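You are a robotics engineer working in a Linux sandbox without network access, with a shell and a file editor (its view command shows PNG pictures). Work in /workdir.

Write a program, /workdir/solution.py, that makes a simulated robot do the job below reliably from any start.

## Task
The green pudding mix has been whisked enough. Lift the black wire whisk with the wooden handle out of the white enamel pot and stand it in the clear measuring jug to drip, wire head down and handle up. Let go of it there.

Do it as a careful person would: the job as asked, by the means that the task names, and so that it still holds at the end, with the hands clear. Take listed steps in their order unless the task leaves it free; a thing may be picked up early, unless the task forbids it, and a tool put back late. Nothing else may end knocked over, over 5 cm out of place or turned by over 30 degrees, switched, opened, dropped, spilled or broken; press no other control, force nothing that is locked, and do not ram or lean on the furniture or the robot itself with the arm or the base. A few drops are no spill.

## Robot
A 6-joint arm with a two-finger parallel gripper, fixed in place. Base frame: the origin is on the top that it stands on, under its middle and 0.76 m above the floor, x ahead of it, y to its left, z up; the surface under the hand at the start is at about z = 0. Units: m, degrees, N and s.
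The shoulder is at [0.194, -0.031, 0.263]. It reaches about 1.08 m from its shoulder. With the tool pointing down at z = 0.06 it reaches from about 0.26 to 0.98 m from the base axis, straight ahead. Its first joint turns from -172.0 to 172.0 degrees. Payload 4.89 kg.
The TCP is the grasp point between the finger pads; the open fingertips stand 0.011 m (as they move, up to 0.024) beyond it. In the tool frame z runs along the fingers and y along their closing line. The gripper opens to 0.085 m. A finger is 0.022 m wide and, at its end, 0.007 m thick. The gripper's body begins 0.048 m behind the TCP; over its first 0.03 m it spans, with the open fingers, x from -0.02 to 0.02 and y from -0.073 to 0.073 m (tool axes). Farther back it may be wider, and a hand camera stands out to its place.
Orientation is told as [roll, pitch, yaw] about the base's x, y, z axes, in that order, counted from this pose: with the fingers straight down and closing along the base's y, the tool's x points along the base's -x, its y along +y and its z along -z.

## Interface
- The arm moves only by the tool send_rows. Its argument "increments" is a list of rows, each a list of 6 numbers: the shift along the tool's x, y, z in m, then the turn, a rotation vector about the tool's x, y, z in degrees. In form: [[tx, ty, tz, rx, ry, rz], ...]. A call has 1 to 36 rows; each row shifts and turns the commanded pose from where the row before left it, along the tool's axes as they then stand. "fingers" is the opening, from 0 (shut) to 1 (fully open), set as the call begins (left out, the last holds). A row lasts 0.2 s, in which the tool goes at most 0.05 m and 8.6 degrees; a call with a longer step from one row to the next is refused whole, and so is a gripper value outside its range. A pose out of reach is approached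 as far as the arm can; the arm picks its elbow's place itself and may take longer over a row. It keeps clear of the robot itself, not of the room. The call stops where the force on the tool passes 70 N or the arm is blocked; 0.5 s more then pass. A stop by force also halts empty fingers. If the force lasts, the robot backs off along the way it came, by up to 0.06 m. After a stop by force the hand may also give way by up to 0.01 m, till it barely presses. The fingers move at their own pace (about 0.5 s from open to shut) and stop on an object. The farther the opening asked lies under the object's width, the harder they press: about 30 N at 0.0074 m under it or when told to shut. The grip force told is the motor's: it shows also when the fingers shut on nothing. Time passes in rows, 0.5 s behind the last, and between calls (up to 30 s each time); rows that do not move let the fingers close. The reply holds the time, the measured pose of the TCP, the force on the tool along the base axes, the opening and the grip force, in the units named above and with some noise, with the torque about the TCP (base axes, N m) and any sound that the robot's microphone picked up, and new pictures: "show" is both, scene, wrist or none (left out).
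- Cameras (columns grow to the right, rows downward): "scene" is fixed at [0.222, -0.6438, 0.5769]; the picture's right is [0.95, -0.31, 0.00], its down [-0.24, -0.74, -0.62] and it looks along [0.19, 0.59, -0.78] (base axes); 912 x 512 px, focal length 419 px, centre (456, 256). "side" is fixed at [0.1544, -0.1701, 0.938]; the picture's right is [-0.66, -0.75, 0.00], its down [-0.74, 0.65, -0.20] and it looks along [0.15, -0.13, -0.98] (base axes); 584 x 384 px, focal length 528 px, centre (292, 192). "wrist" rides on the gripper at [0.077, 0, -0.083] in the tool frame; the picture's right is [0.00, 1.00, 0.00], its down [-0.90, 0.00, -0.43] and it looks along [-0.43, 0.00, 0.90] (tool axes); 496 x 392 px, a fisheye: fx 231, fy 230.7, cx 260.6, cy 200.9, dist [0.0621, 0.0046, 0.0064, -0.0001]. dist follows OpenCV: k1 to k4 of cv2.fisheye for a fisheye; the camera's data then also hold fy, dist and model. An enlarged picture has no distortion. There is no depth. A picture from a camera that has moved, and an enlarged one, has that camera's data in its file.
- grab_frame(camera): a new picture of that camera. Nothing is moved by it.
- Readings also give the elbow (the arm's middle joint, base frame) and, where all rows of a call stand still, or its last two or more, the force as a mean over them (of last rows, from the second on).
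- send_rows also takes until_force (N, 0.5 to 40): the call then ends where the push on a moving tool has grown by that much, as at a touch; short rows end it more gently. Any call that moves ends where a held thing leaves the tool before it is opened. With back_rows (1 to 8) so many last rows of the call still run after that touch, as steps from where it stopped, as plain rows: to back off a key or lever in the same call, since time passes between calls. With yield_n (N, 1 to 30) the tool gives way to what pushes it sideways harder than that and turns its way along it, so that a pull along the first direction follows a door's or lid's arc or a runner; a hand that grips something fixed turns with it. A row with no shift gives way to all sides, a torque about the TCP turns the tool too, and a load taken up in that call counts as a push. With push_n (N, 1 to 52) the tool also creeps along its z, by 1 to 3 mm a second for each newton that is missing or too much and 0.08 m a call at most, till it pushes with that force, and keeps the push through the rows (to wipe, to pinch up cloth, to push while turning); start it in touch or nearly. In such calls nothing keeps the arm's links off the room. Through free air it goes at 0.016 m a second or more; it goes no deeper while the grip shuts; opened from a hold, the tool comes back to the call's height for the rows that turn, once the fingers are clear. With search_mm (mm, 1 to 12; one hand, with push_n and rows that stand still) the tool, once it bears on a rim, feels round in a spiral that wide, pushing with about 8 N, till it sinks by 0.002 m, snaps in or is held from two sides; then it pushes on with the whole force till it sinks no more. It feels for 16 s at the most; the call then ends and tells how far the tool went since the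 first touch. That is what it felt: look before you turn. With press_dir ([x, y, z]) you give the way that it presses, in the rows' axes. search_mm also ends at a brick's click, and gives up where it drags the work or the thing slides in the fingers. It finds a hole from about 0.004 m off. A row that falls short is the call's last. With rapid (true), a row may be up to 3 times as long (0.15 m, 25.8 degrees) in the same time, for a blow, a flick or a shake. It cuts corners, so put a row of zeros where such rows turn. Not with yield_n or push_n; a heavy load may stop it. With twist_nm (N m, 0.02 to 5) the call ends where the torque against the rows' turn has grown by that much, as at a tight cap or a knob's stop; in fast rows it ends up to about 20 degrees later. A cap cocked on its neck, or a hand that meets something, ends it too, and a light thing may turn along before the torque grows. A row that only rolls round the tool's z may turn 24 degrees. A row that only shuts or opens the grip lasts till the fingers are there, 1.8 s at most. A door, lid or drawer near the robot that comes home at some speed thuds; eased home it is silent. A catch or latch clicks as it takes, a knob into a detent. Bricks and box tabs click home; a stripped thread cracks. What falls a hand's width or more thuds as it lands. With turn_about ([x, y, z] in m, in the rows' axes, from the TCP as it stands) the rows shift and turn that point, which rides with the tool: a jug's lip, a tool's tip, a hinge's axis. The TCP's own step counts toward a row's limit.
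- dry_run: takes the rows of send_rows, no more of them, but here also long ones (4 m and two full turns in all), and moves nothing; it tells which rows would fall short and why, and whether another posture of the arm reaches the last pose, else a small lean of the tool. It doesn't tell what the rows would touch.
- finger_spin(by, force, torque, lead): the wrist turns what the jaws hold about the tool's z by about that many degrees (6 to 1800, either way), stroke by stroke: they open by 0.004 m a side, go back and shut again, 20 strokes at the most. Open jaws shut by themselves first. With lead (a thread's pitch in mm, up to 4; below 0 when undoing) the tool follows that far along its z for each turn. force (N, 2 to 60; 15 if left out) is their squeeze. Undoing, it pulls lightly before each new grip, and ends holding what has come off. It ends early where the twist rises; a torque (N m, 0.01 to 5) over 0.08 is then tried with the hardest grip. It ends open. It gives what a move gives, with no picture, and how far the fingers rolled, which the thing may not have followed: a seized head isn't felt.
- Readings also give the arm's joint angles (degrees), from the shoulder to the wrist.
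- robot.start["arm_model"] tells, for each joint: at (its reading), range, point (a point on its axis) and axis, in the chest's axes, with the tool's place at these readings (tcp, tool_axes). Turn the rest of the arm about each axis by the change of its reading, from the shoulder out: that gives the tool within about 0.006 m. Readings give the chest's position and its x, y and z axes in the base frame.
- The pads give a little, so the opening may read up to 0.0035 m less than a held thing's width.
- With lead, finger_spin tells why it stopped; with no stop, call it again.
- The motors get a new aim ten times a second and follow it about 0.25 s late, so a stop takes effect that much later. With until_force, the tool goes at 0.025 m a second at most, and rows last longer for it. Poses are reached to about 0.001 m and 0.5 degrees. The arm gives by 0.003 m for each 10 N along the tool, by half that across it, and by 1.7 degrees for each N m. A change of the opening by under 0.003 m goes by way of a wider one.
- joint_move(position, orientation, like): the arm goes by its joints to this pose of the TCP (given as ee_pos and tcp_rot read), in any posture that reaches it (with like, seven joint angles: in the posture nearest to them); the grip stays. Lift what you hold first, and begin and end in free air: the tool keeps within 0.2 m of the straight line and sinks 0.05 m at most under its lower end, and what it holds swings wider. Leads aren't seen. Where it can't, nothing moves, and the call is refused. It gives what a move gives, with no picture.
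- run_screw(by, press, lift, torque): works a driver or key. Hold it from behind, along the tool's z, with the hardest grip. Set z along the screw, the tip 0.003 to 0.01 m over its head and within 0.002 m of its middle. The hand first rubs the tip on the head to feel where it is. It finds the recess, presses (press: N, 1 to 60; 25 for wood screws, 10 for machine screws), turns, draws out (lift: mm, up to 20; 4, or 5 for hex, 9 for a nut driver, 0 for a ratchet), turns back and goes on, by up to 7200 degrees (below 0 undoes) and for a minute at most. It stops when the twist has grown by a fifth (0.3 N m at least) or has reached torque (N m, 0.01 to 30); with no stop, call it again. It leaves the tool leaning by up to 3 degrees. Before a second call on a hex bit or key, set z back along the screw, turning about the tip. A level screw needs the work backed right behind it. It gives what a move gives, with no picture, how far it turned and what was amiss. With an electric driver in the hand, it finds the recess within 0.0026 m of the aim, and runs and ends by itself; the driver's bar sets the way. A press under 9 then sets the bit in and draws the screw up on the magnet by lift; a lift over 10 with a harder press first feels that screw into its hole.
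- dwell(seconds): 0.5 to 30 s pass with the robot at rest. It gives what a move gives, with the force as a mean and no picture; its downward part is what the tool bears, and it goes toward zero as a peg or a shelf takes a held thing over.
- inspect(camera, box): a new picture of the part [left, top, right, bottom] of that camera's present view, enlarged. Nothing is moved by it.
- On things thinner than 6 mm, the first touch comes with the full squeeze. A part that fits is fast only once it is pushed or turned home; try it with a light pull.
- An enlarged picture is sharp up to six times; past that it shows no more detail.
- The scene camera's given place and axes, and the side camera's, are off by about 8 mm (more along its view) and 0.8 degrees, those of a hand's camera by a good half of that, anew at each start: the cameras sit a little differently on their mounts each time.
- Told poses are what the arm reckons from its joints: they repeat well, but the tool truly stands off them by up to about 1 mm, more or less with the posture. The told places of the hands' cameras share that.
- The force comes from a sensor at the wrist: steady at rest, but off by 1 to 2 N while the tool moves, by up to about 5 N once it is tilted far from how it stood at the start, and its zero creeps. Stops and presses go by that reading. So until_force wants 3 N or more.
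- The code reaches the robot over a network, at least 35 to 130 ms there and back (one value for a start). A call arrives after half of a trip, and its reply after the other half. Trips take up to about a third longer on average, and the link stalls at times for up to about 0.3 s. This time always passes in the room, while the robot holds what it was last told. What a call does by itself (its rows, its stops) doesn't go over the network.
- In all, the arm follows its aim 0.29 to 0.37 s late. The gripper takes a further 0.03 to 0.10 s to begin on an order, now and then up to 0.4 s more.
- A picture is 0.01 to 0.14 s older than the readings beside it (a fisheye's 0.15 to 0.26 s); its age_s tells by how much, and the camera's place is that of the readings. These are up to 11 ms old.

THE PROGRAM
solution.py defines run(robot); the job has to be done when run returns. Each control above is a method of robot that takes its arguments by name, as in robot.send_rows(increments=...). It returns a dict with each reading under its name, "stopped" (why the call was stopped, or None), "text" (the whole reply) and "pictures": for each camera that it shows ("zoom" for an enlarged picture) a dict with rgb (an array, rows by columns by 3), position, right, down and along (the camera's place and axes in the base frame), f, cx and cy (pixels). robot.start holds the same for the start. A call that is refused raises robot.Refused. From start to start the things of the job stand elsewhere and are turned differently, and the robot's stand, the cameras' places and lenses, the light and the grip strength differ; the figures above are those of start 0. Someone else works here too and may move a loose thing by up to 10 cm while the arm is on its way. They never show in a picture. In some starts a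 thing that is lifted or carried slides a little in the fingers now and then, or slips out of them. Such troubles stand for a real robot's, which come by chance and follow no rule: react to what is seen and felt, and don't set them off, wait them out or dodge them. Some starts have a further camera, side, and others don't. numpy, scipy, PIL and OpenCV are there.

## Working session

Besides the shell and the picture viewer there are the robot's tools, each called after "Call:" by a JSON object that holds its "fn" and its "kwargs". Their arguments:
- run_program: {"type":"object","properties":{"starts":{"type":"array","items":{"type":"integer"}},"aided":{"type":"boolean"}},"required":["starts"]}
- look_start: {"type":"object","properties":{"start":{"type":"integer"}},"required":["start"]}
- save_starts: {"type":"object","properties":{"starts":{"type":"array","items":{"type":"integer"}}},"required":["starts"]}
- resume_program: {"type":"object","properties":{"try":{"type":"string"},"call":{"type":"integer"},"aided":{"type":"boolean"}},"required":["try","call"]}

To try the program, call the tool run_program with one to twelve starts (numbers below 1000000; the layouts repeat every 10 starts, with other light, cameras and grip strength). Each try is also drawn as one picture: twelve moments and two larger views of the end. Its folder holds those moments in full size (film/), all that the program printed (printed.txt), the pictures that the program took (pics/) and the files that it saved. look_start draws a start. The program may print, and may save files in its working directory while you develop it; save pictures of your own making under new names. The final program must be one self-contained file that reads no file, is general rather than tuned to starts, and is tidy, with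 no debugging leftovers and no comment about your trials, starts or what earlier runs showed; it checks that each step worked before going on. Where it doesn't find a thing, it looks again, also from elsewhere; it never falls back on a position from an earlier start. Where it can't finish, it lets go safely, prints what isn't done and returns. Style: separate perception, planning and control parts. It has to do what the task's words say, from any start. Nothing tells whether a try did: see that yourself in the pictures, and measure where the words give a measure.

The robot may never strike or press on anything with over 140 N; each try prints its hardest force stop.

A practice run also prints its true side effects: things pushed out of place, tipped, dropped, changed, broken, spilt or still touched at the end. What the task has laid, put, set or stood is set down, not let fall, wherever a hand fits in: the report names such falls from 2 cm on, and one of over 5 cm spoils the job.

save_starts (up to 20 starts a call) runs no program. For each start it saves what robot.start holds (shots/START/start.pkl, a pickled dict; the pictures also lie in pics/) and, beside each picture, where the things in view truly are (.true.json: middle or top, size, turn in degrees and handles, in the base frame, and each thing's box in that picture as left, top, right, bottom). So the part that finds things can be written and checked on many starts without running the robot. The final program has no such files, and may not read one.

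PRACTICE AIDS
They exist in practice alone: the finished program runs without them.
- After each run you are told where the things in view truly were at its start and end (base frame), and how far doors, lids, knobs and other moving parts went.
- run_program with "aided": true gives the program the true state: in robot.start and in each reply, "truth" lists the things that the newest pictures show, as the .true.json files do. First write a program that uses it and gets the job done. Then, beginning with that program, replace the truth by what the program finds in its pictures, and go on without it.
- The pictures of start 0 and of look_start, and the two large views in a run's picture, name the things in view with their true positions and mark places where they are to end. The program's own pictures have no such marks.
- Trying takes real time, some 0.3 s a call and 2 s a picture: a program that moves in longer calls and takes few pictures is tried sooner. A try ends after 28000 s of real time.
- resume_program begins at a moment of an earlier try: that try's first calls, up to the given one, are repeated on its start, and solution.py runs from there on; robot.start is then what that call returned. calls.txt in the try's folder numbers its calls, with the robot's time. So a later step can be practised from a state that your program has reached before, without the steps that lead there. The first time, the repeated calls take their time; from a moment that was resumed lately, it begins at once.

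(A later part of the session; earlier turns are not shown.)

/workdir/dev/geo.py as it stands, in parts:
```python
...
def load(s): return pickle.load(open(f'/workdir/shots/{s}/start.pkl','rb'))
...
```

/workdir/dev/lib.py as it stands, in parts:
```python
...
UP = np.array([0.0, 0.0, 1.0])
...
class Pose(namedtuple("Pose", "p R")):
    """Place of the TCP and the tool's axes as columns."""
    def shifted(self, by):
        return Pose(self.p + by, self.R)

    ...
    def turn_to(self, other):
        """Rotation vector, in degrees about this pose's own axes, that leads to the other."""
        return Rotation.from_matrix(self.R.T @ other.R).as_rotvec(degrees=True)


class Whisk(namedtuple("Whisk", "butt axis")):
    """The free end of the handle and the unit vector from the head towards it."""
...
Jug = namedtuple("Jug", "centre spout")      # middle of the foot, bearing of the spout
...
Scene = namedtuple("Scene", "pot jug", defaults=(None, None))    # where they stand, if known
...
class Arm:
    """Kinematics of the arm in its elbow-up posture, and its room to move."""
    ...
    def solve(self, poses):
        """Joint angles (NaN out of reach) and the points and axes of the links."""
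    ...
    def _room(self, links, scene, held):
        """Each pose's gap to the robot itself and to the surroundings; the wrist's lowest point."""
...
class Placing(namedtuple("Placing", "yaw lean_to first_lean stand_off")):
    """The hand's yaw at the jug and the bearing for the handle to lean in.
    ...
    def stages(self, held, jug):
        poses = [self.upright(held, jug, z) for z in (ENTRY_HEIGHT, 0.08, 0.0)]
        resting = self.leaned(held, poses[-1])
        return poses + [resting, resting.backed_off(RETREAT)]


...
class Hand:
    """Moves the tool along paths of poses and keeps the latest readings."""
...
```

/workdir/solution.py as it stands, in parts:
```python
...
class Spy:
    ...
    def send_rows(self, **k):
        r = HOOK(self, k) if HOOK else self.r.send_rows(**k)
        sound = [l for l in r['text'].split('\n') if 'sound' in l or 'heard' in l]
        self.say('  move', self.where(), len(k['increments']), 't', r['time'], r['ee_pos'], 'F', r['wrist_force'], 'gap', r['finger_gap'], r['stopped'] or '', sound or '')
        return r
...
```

```bash
cd /workdir; echo == 415; awk '/not in the fingers/{p=1} p' runs/018_start415/dev.log | cut -c1-230 | head -75; for s in 561 456; do echo == $s;  awk '/not in the fingers/{p=1} p' runs/018_start$s/dev.log | grep -E "survey|track|PRINT|plan_placing" | cut -c1-170; done
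```

```text
== 415
PRINT Setback: the whisk is not in the fingers.
  move rise 3 t 49.7 [0.2197, -0.6621, 0.4259] F [-0.2, 0.1, 0.4] gap 0.0524  
  move rise 3 t 51.2 [0.2197, -0.6621, 0.4259] F [-0.5, 0.0, 0.1] gap 0.0853  
13 sight_whisk 0.6s ('elev -5.2', [-0.6, 3.9, 5.2], ([0.018, -0.677, 0.019], 71.0, 145))
  move find_whisk 25 t 58.8 [0.1412, -0.6201, 0.3821] F [-0.2, 0.1, 0.3] gap 0.0853  
  move find_whisk 25 t 64.4 [0.0618, -0.5774, 0.3377] F [0.0, -0.1, 0.8] gap 0.0853  
  move find_whisk 7 t 67.6 [0.1227, -0.6118, 0.337] F [-0.7, 0.4, -0.1] gap 0.0853  
15 survey_whisk 1.2s (('elev -4.6', [-0.4, 3.0, 3.3], ([0.018, -0.677, 0.019], 71.0, 145)), 'agree 0.52')
15 sight_jug 1.7s ([0.128, -0.34], [-1.3, -3.0])
  move find_jug 11 t 74.5 [0.1824, -0.3255, 0.3366] F [-0.2, -0.4, 0.0] gap 0.0853  
16 locate_jug 0.1s ([0.128, -0.337], [-0.8, -0.5])
  move approach_whisk 17 t 79.9 [0.0693, -0.5832, 0.1196] F [-0.5, -0.6, 0.9] gap 0.0853  
17 track_whisk 0.1s (('elev -4.7', [-1.9, 1.4, 3.3], ([0.018, -0.677, 0.019], 71.0, 145)), 'agree 0.85')
17 locate_jug 0.1s None
19 sight_jug 0.1s ([0.127, -0.341], [-2.3, -4.0])
  move pick_up 3 t 82.9 [0.0693, -0.5831, 0.1197] F [-0.8, -0.4, 1.2] gap 0.0524  
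  move pick_up 7 t 85.0 [0.0579, -0.5968, 0.1001] F [-0.2, 0.0, 0.3] gap 0.0524  
  move pick_up 14 t 88.4 [0.0441, -0.5921, 0.0313] F [-0.5, -0.2, 0.3] gap 0.0524  
20 track_whisk 0.1s (('elev -4.8', [-1.1, 4.7, 3.3], ([0.018, -0.677, 0.019], 71.0, 145)), 'agree 0.89')
  move pick_up 1 t 90.5 [0.0447, -0.5883, 0.0314] F [-0.3, -0.4, 0.4] gap 0.0524  
  move pick_up 3 t 92.0 [0.0448, -0.5883, 0.0316] F [-0.1, 0.1, 1.4] gap 0.0244  
  move pick_up 22 t 97.0 [0.1444, -0.7294, 0.35] F [-0.1, 1.8, -1.3] gap 0.0244  
20 plan_placing 0.0s None
  move bring_to_jug 19 t 101.5 [0.3002, -0.6217, 0.2709] F [-0.3, 0.7, -1.9] gap 0.0244  
  move bring_to_jug 28 t 105.4 [0.2995, -0.6226, 0.1971] F [1.1, 2.3, -1.7] gap 0.0244 stopped in row 17: the force on the tool changed by as much as was asked; the commanded pose now lies on the row's line, as far along as the to
  move bring_to_jug 3 t 106.9 [0.2995, -0.6226, 0.1971] F [0.7, 1.0, -0.9] gap 0.04  
  move bring_to_jug 3 t 108.5 [0.2995, -0.6226, 0.197] F [0.6, 0.6, -0.9] gap 0.0853  
  move bring_to_jug 13 t 111.8 [0.2837, -0.6744, 0.2938] F [0.5, 0.5, -1.0] gap 0.0853  
PRINT Setback: the grip did not suit the jug, so the whisk is back in the pot.
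  move rise 6 t 113.6 [0.2838, -0.675, 0.3483] F [0.5, 0.5, -1.4] gap 0.0853  
23 sight_whisk 0.7s ('elev 31.0', [-3.4, 3.2, 12.3], ([0.283, -0.68, 0.082], 74.0, 121))
  move find_whisk 8 t 118.0 [0.3064, -0.5815, 0.3375] F [0.1, -0.1, 0.6] gap 0.0853  
  move find_whisk 7 t 121.2 [0.2387, -0.563, 0.3378] F [-0.4, 0.2, -0.2] gap 0.0853  
25 survey_whisk 1.0s (('elev 25.5', [-3.0, -0.4, 0.3], ([0.283, -0.68, 0.082], 74.0, 121)), 'agree 0.78')
25 sight_jug 2.2s ([0.128, -0.34], [-1.3, -3.0])
  move find_jug 12 t 128.6 [0.1839, -0.3252, 0.3376] F [-0.3, -0.2, 0.4] gap 0.0853  
26 locate_jug 0.1s ([0.13, -0.335], [1.2, 1.5])
  move approach_whisk 16 t 133.9 [0.3246, -0.5353, 0.2071] F [-1.3, -0.4, 2.8] gap 0.0853  
27 track_whisk 0.2s (('elev 25.4', [-3.6, -1.5, 0.4], ([0.283, -0.68, 0.082], 74.0, 121)), 'agree 0.80')
27 locate_jug 0.1s None
29 sight_jug 0.2s ([0.129, -0.341], [-0.3, -4.0])
  move pick_up 3 t 137.2 [0.3246, -0.5353, 0.2071] F [-1.4, -0.3, 3.1] gap 0.0524  
  move pick_up 7 t 139.3 [0.3279, -0.5485, 0.1894] F [-1.4, -0.9, 2.6] gap 0.0524  
  move pick_up 14 t 142.8 [0.309, -0.5837, 0.1316] F [-1.1, -0.1, 2.6] gap 0.0524  
30 track_whisk 0.1s (('elev 25.4', [-3.0, -1.8, 0.4], ([0.283, -0.68, 0.082], 74.0, 121)), 'agree 0.91')
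  move pick_up 1 t 144.9 [0.309, -0.5837, 0.1318] F [-1.0, -0.4, 2.5] gap 0.0524  
  move pick_up 3 t 146.5 [0.309, -0.5838, 0.1317] F [-0.6, -1.0, 2.7] gap 0.0244  
  move pick_up 20 t 151.2 [0.2861, -0.6617, 0.4416] F [-0.5, 0.3, -0.4] gap 0.0244  
31 fit_load 0.7s clarity 0.15
31 held_whisk 0.7s ([-17.3, -0.8, -30.6], 'slant 30.0', 'tip', [133.7, -1.2, 230.9], ('elev 60.0', [-3.3, -1.1, -1.8]))
31 plan_placing 0.2s Placing(yaw=45, lean_to=5, first_lean=np.float64(15.004087591306302), stand_off=array([ 0.00958713, -0.10958142,  0.        ]))
  move bring_to_jug 14 t 156.7 [0.1793, -0.4056, 0.4452] F [-0.1, 0.6, -1.0] gap 0.0244  
32 fit_load 0.8s clarity 0.12
32 held_whisk 0.8s ([-18.1, 0.2, -29.5], 'slant 30.3', 'tip', [134.0, -0.8, 231.3], ('elev 74.5', [-1.9, 1.1, -3.2]))
32 locate_jug 0.1s ([0.131, -0.337], [1.7, 0.0])
  move lower_into_jug 9 t 160.9 [0.1353, -0.3442, 0.4438] F [0.6, 0.7, -1.8] gap 0.0244  
33 fit_load 0.7s clarity 0.15
33 held_whisk 0.7s ([-17.9, -0.1, -29.5], 'slant 30.1', 'tip', [133.3, -0.5, 231.9], ('elev 88.7', [-1.5, 1.4, -3.8]))
33 locate_jug 0.1s ([0.129, -0.336], [0.2, 0.5])
  move lower_into_jug 6 t 164.7 [0.1353, -0.3442, 0.4437] F [0.5, 0.9, -1.9] gap 0.0244  
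  move lower_into_jug 26 t 165.5 [0.1349, -0.3431, 0.4437] F [-0.1, 0.7, -2.1] gap 0.0244  
PRINT Setback: the hand was stopped on its way.
33 plan_placing 0.2s Placing(yaw=45, lean_to=5, first_lean=np.float64(15.025350377091726), stand_off=array([ 0.00958713, -0.10958142,  0.        ]))
  move bring_to_jug 7 t 167.7 [0.1788, -0.4087, 0.4454] F [0.0, 0.3, -0.9] gap 0.0244  
34 fit_load 0.7s clarity 0.13
34 held_whisk 0.7s ([-18.4, 0.2, -30.0], 'slant 30.2', 'tip', [133.4, -0.7, 231.1], ('elev 74.8', [-2.2, 1.0, -2.6]))
34 locate_jug 0.1s ([0.131, -0.336], [2.2, 0.5])
  move lower_into_jug 9 t 171.9 [0.1363, -0.3444, 0.4428] F [0.1, 1.1, -1.6] gap 0.0244  
35 fit_load 0.7s clarity 0.15
35 held_whisk 0.7s ([-17.8, 0.4, -29.4], 'slant 30.1', 'tip', [133.5, -0.3, 232.0], ('elev 88.3', [-1.2, 1.3, -3.7]))
35 locate_jug 0.1s ([0.13, -0.336], [0.7, 1.0])
  move lower_into_jug 6 t 175.6 [0.1363, -0.3445, 0.4429] F [0.4, 1.1, -1.7] gap 0.0244  
  move lower_into_jug 26 t 176.4 [0.1363, -0.3445, 0.4429] F [0.3, 1.1, -1.9] gap 0.0244  
PRINT Setback: the hand was stopped on its way.
35 plan_placing 0.2s Placing(yaw=45, lean_to=5, first_lean=np.float64(15.030464672554091), stand_off=array([ 0.00958713, -0.10958142,  0.        ]))
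== 561
PRINT Setback: the whisk is not in the fingers.
16 survey_whisk 0.9s (('elev -47.7', [-16.2, -3.8, 8.0], ([0.492, 0.188, 0.1], -145.0, 45)), 'agree 0.75')
18 track_whisk 0.2s (('elev -47.6', [-11.8, -13.2, 7.9], ([0.492, 0.188, 0.1], -145.0, 45)), 'agree 0.65')
19 track_whisk 0.1s (('elev -47.5', [-2.1, -7.3, 7.8], ([0.492, 0.188, 0.1], -145.0, 45)), 'agree 0.63')
19 plan_placing 0.0s None
PRINT Setback: the grip did not suit the jug, so the whisk is back in the pot.
24 survey_whisk 1.1s (('elev -55.3', [-12.1, -12.6, 15.1], ([0.518, 0.195, 0.111], -122.0, 61)), 'agree 0.75')
26 track_whisk 0.2s (('elev -54.9', [-9.3, -14.7, 14.7], ([0.518, 0.195, 0.111], -122.0, 61)), 'agree 0.65')
27 track_whisk 0.2s (('elev -54.7', [-7.2, -7.7, 14.6], ([0.518, 0.195, 0.111], -122.0, 61)), 'agree 0.59')
27 plan_placing 0.0s None
PRINT Setback: the grip did not suit the jug, so the whisk is back in the pot.
32 survey_whisk 1.1s (('elev -50.7', [-8.1, -5.3, -4.7], ([0.525, 0.197, 0.115], -143.0, 66)), 'agree 0.64')
34 track_whisk 0.2s (('elev -50.7', [-7.3, -4.8, -4.7], ([0.525, 0.197, 0.115], -143.0, 66)), 'agree 0.65')
35 track_whisk 0.2s (('elev -50.7', [-2.9, -1.3, -4.7], ([0.525, 0.197, 0.115], -143.0, 66)), 'agree 0.44')
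35 plan_placing 0.0s None
PRINT Setback: the grip did not suit the jug, so the whisk is back in the pot.
40 survey_whisk 0.9s (('elev 26.3', [-2.5, 0.5, -1.5], ([0.536, 0.231, 0.086], -135.0, 27)), 'agree 0.94')
42 track_whisk 0.1s (('elev 26.3', [-0.9, 0.7, -1.4], ([0.536, 0.231, 0.086], -135.0, 27)), 'agree 0.91')
43 track_whisk 0.2s (('elev 26.5', [0.2, 0.4, -1.5], ([0.536, 0.231, 0.086], -135.0, 27)), 'agree 0.87')
44 plan_placing 0.2s Placing(yaw=-120, lean_to=-80, first_lean=np.float64(13.52078345330731), stand_off=array([0.10832885, 0.0191013 , 0.        ]))
50 survey_whisk 1.1s (('elev 58.9', [-2.8, 1.5, -0.2], ([0.284, 0.247, 0.136], -85.0, 71)), 'agree 0.78')
PRINT Done: the whisk stands in the jug, head down, and the hand is clear.
== 456
PRINT Setback: the whisk is not in the fingers.
15 survey_whisk 1.1s (('elev -52.8', [-8.1, -3.7, 12.6], ([0.632, 0.192, 0.116], -150.0, 48)), 'agree 0.59')
17 track_whisk 0.1s (('elev -52.5', [-3.2, -8.4, 12.3], ([0.632, 0.192, 0.116], -150.0, 48)), 'agree 0.76')
20 track_whisk 0.2s (('elev -52.6', [-2.6, -3.5, 12.3], ([0.632, 0.192, 0.116], -150.0, 48)), 'agree 0.52')
20 plan_placing 0.0s None
PRINT Setback: the grip did not suit the jug, so the whisk is back in the pot.
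25 survey_whisk 1.4s (('elev 21.2', [-1.6, -0.8, -7.8], ([0.682, 0.182, 0.094], -140.0, 22)), 'agree 0.94')
27 track_whisk 0.3s (('elev 21.1', [-1.2, -0.4, -7.6], ([0.682, 0.182, 0.094], -140.0, 22)), 'agree 0.85')
30 track_whisk 0.1s (('elev 21.2', [1.2, 2.3, -7.6], ([0.682, 0.182, 0.094], -140.0, 22)), 'agree 0.88')
31 plan_placing 0.2s Placing(yaw=-150, lean_to=-150, first_lean=np.float64(19.271082465112134), stand_off=array([0.0191013 , 0.10832885, 0.        ]))
41 survey_whisk 0.9s (('elev -62.6', [-71.9, -40.2, 150.9], ([0.397, -0.014, 0.141], -150.0, 63)), 'agree 0.93')
PRINT Setback: the whisk is not seen standing in the jug.
46 survey_whisk 1.3s (('elev 62.1', [-0.2, 0.2, -3.0], ([0.397, -0.014, 0.141], -150.0, 63)), 'agree 0.90')
PRINT Done: the whisk stands in the jug, head down, and the hand is clear.
```

View /workdir/runs/018_start415/film.png

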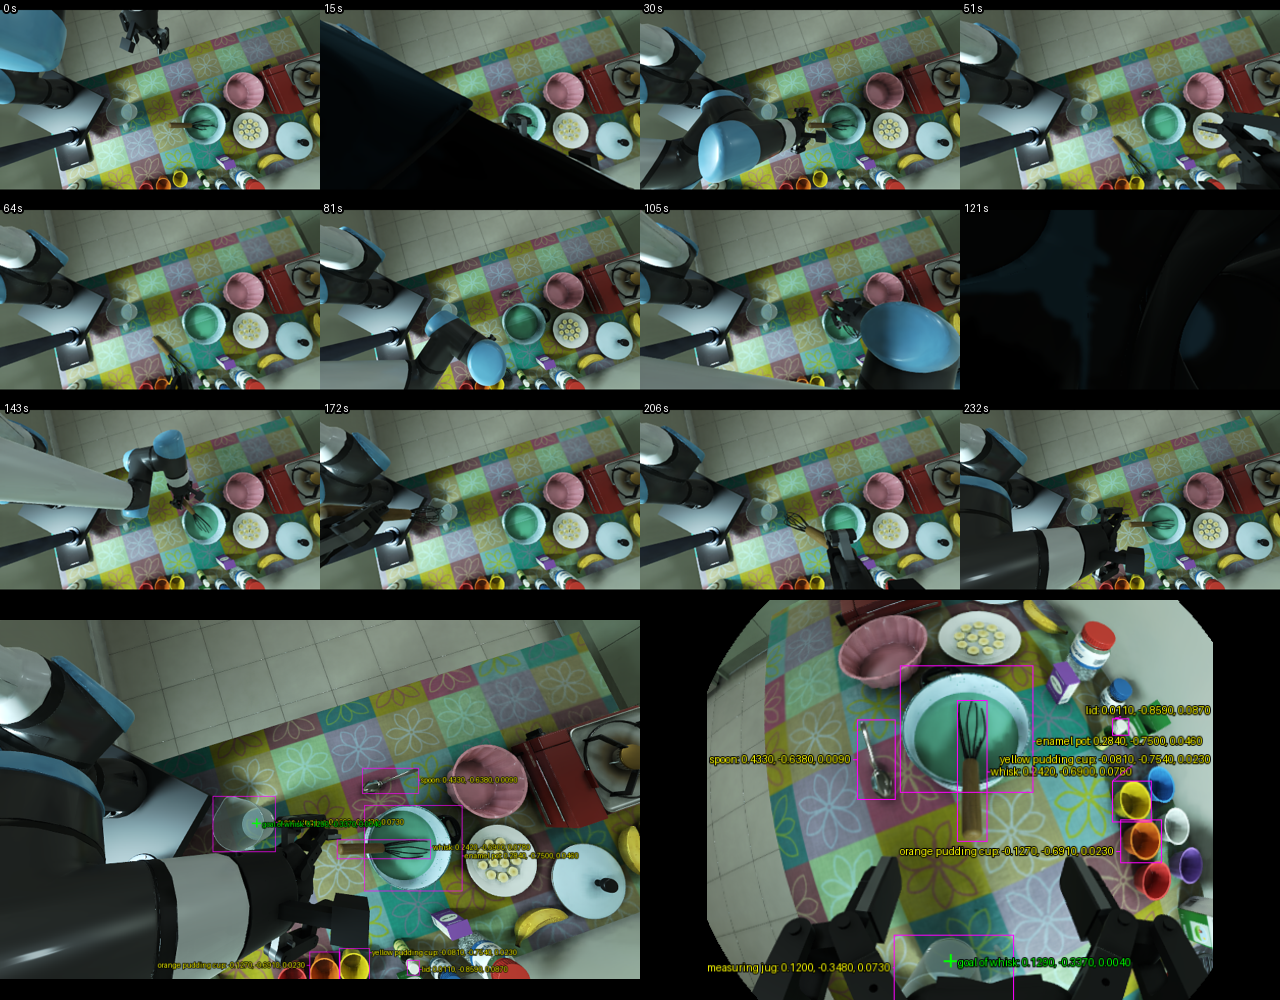

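```bash
cd /workdir; ls runs/018_start415 | head -60 | tr '\n' ' '; grep -n "" runs/018_start415/calls.txt | sed -n '85,105p' | cut -c1-200; cd dev; cat > t_sc.py <<'E'
import sys,pickle,glob
from lib import *
np.set_printoptions(precision=3,suppress=True,linewidth=200)
d='/workdir/runs/018_start415'
start=pickle.load(open(d+'/00_start.pkl','rb')); arm=Arm(start)
for n in (32,33,35):
    st=pickle.load(open(glob.glob(d+f'/{n}_*')[0],'rb'))['state']
    pose=Pose(*st['pose']); held=Whisk(*st['held']); jug=Jug(*st['jug'])
    P=Placing(45,5,0,0)
    for p in [pose]+(P.stages(held,jug) if n==33 else []):
        q,l=arm.solve([p]); print(n,p.p,q[0].round(1),arm._room(l,Scene(None,jug),None)[:2], 'elbow',l['elbow'][0],'fore_end',l['fore_end'][0],'wrist',l['wrist'][0])
E
python3 t_sc.py
```

```text
00_start.pkl 01_find_whisk_wrist.pkl 02_find_whisk_scene.pkl 03_find_whisk_side.pkl 04_find_whisk_wrist.pkl 05_find_whisk_wrist.pkl 06_find_jug_wrist.pkl 07_approach_whisk_wrist.pkl 08_approach_whisk_scene.pkl 09_approach_whisk_side.pkl 10_pick_up_wrist.pkl 11_find_whisk_wrist.pkl 12_find_whisk_scene.pkl 13_find_whisk_side.pkl 14_find_whisk_wrist.pkl 15_find_whisk_wrist.pkl 16_find_jug_wrist.pkl 17_approach_whisk_wrist.pkl 18_approach_whisk_scene.pkl 19_approach_whisk_side.pkl 20_pick_up_wrist.pkl 21_find_whisk_wrist.pkl 22_find_whisk_scene.pkl 23_find_whisk_side.pkl 24_find_whisk_wrist.pkl 25_find_whisk_wrist.pkl 26_find_jug_wrist.pkl 27_approach_whisk_wrist.pkl 28_approach_whisk_scene.pkl 29_approach_whisk_side.pkl 30_pick_up_wrist.pkl 31_pick_up_wrist.pkl 32_bring_to_jug_wrist.pkl 33_lower_into_jug_wrist.pkl 34_bring_to_jug_wrist.pkl 35_lower_into_jug_wrist.pkl 36_bring_to_jug_wrist.pkl 37_bring_to_jug_wrist.pkl 38_lower_into_jug_wrist.pkl 39_bring_to_jug_wrist.pkl calls.txt dev.log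 film film.png pics printed.txt solution.py 85:85 139.3 s send_rows
86:86 142.8 s send_rows
87:87 143.8 s dwell
88:88 143.8 s grab_frame
89:89 144.9 s send_rows
90:90 146.5 s send_rows
91:91 151.2 s send_rows
92:92 152.2 s dwell
93:93 152.3 s grab_frame
94:94 156.7 s send_rows
95:95 157.8 s dwell
96:96 157.8 s grab_frame
97:97 160.9 s send_rows
98:98 162.0 s dwell
99:99 162.0 s grab_frame
100:100 164.7 s send_rows
101:101 165.5 s send_rows
102:102 167.7 s send_rows
103:103 168.8 s dwell
104:104 168.8 s grab_frame
105:105 171.9 s send_rows
32 [ 0.179 -0.406  0.445] [ -97.5   -7.2   95.    75.8   81.2 -143.3] (array([0.101]), array([0.292])) elbow [0.067 0.053 0.685] fore_end [ 0.016 -0.336  0.7  ] wrist [ 0.136 -0.45   0.679]
33 [ 0.135 -0.344  0.444] [-109.1  -10.1   97.3   60.7   78.2 -156.5] (array([0.043]), array([0.29])) elbow [0.084 0.07  0.682] fore_end [-0.044 -0.3    0.7  ] wrist [ 0.054 -0.428  0.656]
33 [ 0.13  -0.338  0.442] [-110.5  -10.4   97.9   59.4   78.1 -158.5] (array([0.037]), array([0.289])) elbow [0.087 0.072 0.681] fore_end [-0.05  -0.295  0.698] wrist [ 0.045 -0.424  0.651]
33 [ 0.13  -0.338  0.347] [-110.5   -9.4  111.    73.6   78.1 -158.5] (array([0.037]), array([0.194])) elbow [0.084 0.065 0.682] fore_end [-0.05  -0.295  0.603] wrist [ 0.045 -0.424  0.556]
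33 [ 0.13  -0.338  0.267] [-110.5   -5.7  120.2   86.5   78.1 -158.5] (array([0.037]), array([0.114])) elbow [0.075 0.039 0.686] fore_end [-0.05  -0.295  0.523] wrist [ 0.045 -0.424  0.476]
33 [ 0.189 -0.332  0.259] [ -94.2   -5.9  120.9   94.9   85.6 -137.3] (array([0.091]), array([0.103])) elbow [0.063 0.044 0.686] fore_end [ 0.037 -0.31   0.52 ] wrist [ 0.164 -0.414  0.486]
33 [ 0.177 -0.369  0.362] [ -95.3   -5.4  104.7   79.    86.  -138.3] (array([0.109]), array([0.206])) elbow [0.064 0.04  0.686] fore_end [ 0.028 -0.345  0.623] wrist [ 0.153 -0.451  0.589]
35 [ 0.136 -0.344  0.443] [-109.1  -10.5   97.8   61.4   77.9 -157.2] (array([0.04]), array([0.29])) elbow [0.085 0.073 0.681] fore_end [-0.043 -0.297  0.699] wrist [ 0.055 -0.426  0.656]
```

```bash
cd /workdir; grep -rl "dry_run" dev/*.py runs/*/solution.py | head; cat > dev/x_dry.py <<'E'


def run(robot):
    hand = Hand(robot)
    print(robot.start["text"][:700])
    here = hand.pose
    def dry(path):
        rows = [[*map(float, a.R.T @ (b.p - a.p)), *map(float, a.turn_to(b))] for a, b in zip([here] + path, path)]
        r = robot.dry_run(increments=rows)
        print({k: v for k, v in r.items() if k not in ("pictures",)})
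    dry([here.shifted(-0.01 * k * UP) for k in (1, 2, 5, 15)])
    dry([here.shifted(np.array([0.03, 0, 0]))])
    dry([here.shifted(np.array([-0.005 * k, 0, 0])) for k in range(1, 5)])
    dry([here.shifted(np.array([0.05, 0, 0])), here.shifted(np.array([-0.02, 0, 0])), here.shifted(np.array([0.05, 0, 0]))])
    r = robot.send_rows(increments=[[*map(float, here.R.T @ np.array([-0.005, 0.003, 0])), 0, 0, 0]] * 3)
    print(r["stopped"], r["text"])
E
cat dev/lib.py dev/x_dry.py > solution.py
```

```text
(no output)
```

Call:
{"fn": "resume_program", "kwargs": {"try": "018_start415", "call": 98}}

```text
start 415: the program ran to its end; ended at 163 s after 5 calls; force stops 0; side effects: whisk is still touched; picture: runs/019_start415/film.png
truly, at the start (base frame, m): whisk middle [0.234, -0.695, 0.083], turned 113.0 degrees; jug top [0.129, -0.337, 0.004], turned -130.0 degrees; measuring jug middle [0.12, -0.348, 0.073], turned -130.0 degrees; spoon middle [0.433, -0.638, 0.009], turned 138.0 degrees
truly, at the end (base frame, m): whisk middle [0.135, -0.346, 0.332], turned 29.0 degrees; jug top [0.129, -0.337, 0.004], turned -130.0 degrees; measuring jug middle [0.12, -0.348, 0.073], turned -130.0 degrees
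truly, parts that move: agar box flap turns from 0 (shut) to 150 (open) degrees: -0 at the start, -0 to 110 on the way, -0 at the end; agar box flap turns from 0 (shut) to 150 (open) degrees: -0 at the start, -0 to -0 on the way, -0 at the end; agar box flap turns from 0 (shut) to 150 (open) degrees: 110 at the start, 110 to 110 on the way, 110 at the end
time: 162.0
ee_pos: [0.1351, -0.344, 0.4438]
tcp_rot: [0.7, -28.9, 44.4]
wrist_force: [0.2, 0.9, -1.5]
mean force: [0.38, 0.91, -1.76]
moment: [-0.09, 0.01, -0.07]
finger_gap: 0.0244
finger_force: 42.2
joint angles: [-109.1, -10.1, 0.0, 97.3, 60.7, 78.1, -156.5]
elbow: [0.0912, 0.068, 0.6811]
chest position: [0.0, 0.0001, 0.2631]
chest axes: [[1.0, 0.0, 0.0], [0.0, 1.0, 0.0], [0.0, 0.0, 1.0]]
{'stopped': None, 'text': 'every row is in reach', 'every row is in reach': ''}
{'stopped': None, 'text': 'every row is in reach', 'every row is in reach': ''}
{'stopped': None, 'text': "would fall short: row 1, 2, 3, 4 (row 1: the arm would meet the robot's body; short by 0.005 m and 0.0 degrees; another posture of the arm reaches the last pose)", 'would fall short': "row 1, 2, 3, 4 (row 1: the arm would meet the robot's body; short by 0.005 m and 0.0 degrees; another posture of the arm reaches the last pose)"}
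{'stopped': None, 'text': "would fall short: row 2 (row 2: the arm would meet the robot's body; short by 0.02 m and 0.0 degrees; another posture of the arm reaches the last pose)", 'would fall short': "row 2 (row 2: the arm would meet the robot's body; short by 0.02 m and 0.0 degrees; another posture of the arm reaches the last pose)"}
None time: 163.0
ee_pos: [0.1351, -0.344, 0.4438]
tcp_rot: [0.7, -28.9, 44.4]
wrist_force: [0.4, 1.0, -1.8]
moment: [-0.08, 0.01, -0.06]
finger_gap: 0.0244
finger_force: 41.3
joint angles: [-109.1, -10.1, 0.0, 97.3, 60.7, 78.1, -156.5]
elbow: [0.0912, 0.068, 0.6811]
out of reach, approached as far as the arm can: row 1 (row 1: the arm would meet the robot's body; short by 0.006 m and 0.0 degrees)
joints allow a turn about the tool's z of: [330.0, -10.0]
chest position: [0.0, 0.0001, 0.2631]
chest axes: [[1.0, 0.0, 0.0], [0.0, 1.0, 0.0], [0.0, 0.0, 1.0]]
```

```bash
cd /workdir; cat > dev/x_dry.py <<'E'


def run(robot):
    import pickle
    hand = Hand(robot)
    arm = Arm(pickle.load(open("/workdir/runs/018_start415/00_start.pkl", "rb"))) if False else None
    here = hand.pose
    def dry(path):
        rows = [[*map(float, a.R.T @ (b.p - a.p)), *map(float, a.turn_to(b))] for a, b in zip([here] + path, path)]
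        return robot.dry_run(increments=rows)["text"]
    out = []
    for dy in (0.0, -0.05, -0.1, 0.04):
      for dz in (-0.2, -0.15, -0.1, -0.05, 0.0, 0.05, 0.1, 0.15):
        path = [here.shifted(np.array([0.06, 0, 0]))] + [here.shifted(np.array([0.06 - 0.006 * k, dy, dz])) for k in range(30)]
        text = dry(path)
        first = int(text.split("row ")[1].split(",")[0].split(" ")[0]) if "short" in text else None
        out.append((dy, dz, first and tuple(path[first - 1]), text[-170:]))
        print(dy, dz, first and path[first - 1].p.round(3), text[text.find("("):][:60])
    pickle.dump(out, open("probe.pkl", "wb"))
E
cat dev/lib.py dev/x_dry.py > solution.py
```

```text
(no output)
```

Call:
{"fn": "resume_program", "kwargs": {"try": "018_start415", "call": 98}}

```text
start 415: the program ran to its end; ended at 163 s after 32 calls; force stops 0; side effects: whisk is still touched; picture: runs/020_start415/film.png
truly, at the start (base frame, m): whisk middle [0.234, -0.695, 0.083], turned 113.0 degrees; jug top [0.129, -0.337, 0.004], turned -130.0 degrees; measuring jug middle [0.12, -0.348, 0.073], turned -130.0 degrees; spoon middle [0.433, -0.638, 0.009], turned 138.0 degrees
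truly, at the end (base frame, m): whisk middle [0.135, -0.346, 0.332], turned 29.0 degrees; jug top [0.129, -0.337, 0.004], turned -130.0 degrees; measuring jug middle [0.12, -0.348, 0.073], turned -130.0 degrees
he arm would meet the robot's body; short by 0.005
0.0 0.1 [ 0.123 -0.344  0.544] (row 14: the arm would meet the robot's body; short by 0.006
0.0 0.15 [ 0.195 -0.344  0.594] (row 2: the arm would meet the robot's body; short by 0.006 
-0.05 -0.2 [ 0.063 -0.394  0.244] (row 24: the arm would meet the robot's body; short by 0.005
-0.05 -0.15 [ 0.063 -0.394  0.294] (row 24: the arm would meet the robot's body; short by 0.005
-0.05 -0.1 [ 0.063 -0.394  0.344] (row 24: the arm would meet the robot's body; short by 0.005
-0.05 -0.05 [ 0.063 -0.394  0.394] (row 24: the arm would meet the robot's body; short by 0.005
-0.05 0.0 [ 0.063 -0.394  0.444] (row 24: the arm would meet the robot's body; short by 0.005
-0.05 0.05 [ 0.063 -0.394  0.494] (row 24: the arm would meet the robot's body; short by 0.006
-0.05 0.1 [ 0.063 -0.394  0.544] (row 24: the arm would meet the robot's body; short by 0.007
-0.05 0.15 [ 0.141 -0.394  0.594] (row 11: the arm would meet the robot's body; short by 0.008
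-0.1 -0.2 [ 0.039 -0.444  0.244] (row 28: the arm would meet the robot's body; short by 0.008
-0.1 -0.15 [ 0.039 -0.444  0.294] (row 28: the arm would meet the robot's body; short by 0.008
-0.1 -0.1 [ 0.039 -0.444  0.344] (row 28: the arm would meet the robot's body; short by 0.008
-0.1 -0.05 [ 0.039 -0.444  0.394] (row 28: the arm would meet the robot's body; short by 0.008
-0.1 0.0 [ 0.039 -0.444  0.444] (row 28: the arm would meet the robot's body; short by 0.008
-0.1 0.05 [ 0.039 -0.444  0.494] (row 28: the arm would meet the robot's body; short by 0.008
-0.1 0.1 [ 0.045 -0.444  0.544] (row 27: the arm would meet the robot's body; short by 0.003
-0.1 0.15 [ 0.045 -0.444  0.594] (row 27: the arm would meet the robot's body; short by 0.004
0.04 -0.2 [ 0.159 -0.304  0.244] (row 8: the arm would meet the robot's body; short by 0.008 
0.04 -0.15 [ 0.165 -0.304  0.294] (row 7: the arm would meet the robot's body; short by 0.004 
0.04 -0.1 [ 0.165 -0.304  0.344] (row 7: the arm would meet the robot's body; short by 0.005 
0.04 -0.05 [ 0.165 -0.304  0.394] (row 7: the arm would meet the robot's body; short by 0.005 
0.04 0.0 [ 0.165 -0.304  0.444] (row 7: the arm would meet the robot's body; short by 0.005 
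0.04 0.05 [ 0.165 -0.304  0.494] (row 7: the arm would meet the robot's body; short by 0.005 
0.04 0.1 [ 0.165 -0.304  0.544] (row 7: the arm would meet the robot's body; short by 0.003 
0.04 0.15 [ 0.195 -0.304  0.594] (row 2: the arm would meet the robot's body; short by 0.024
```

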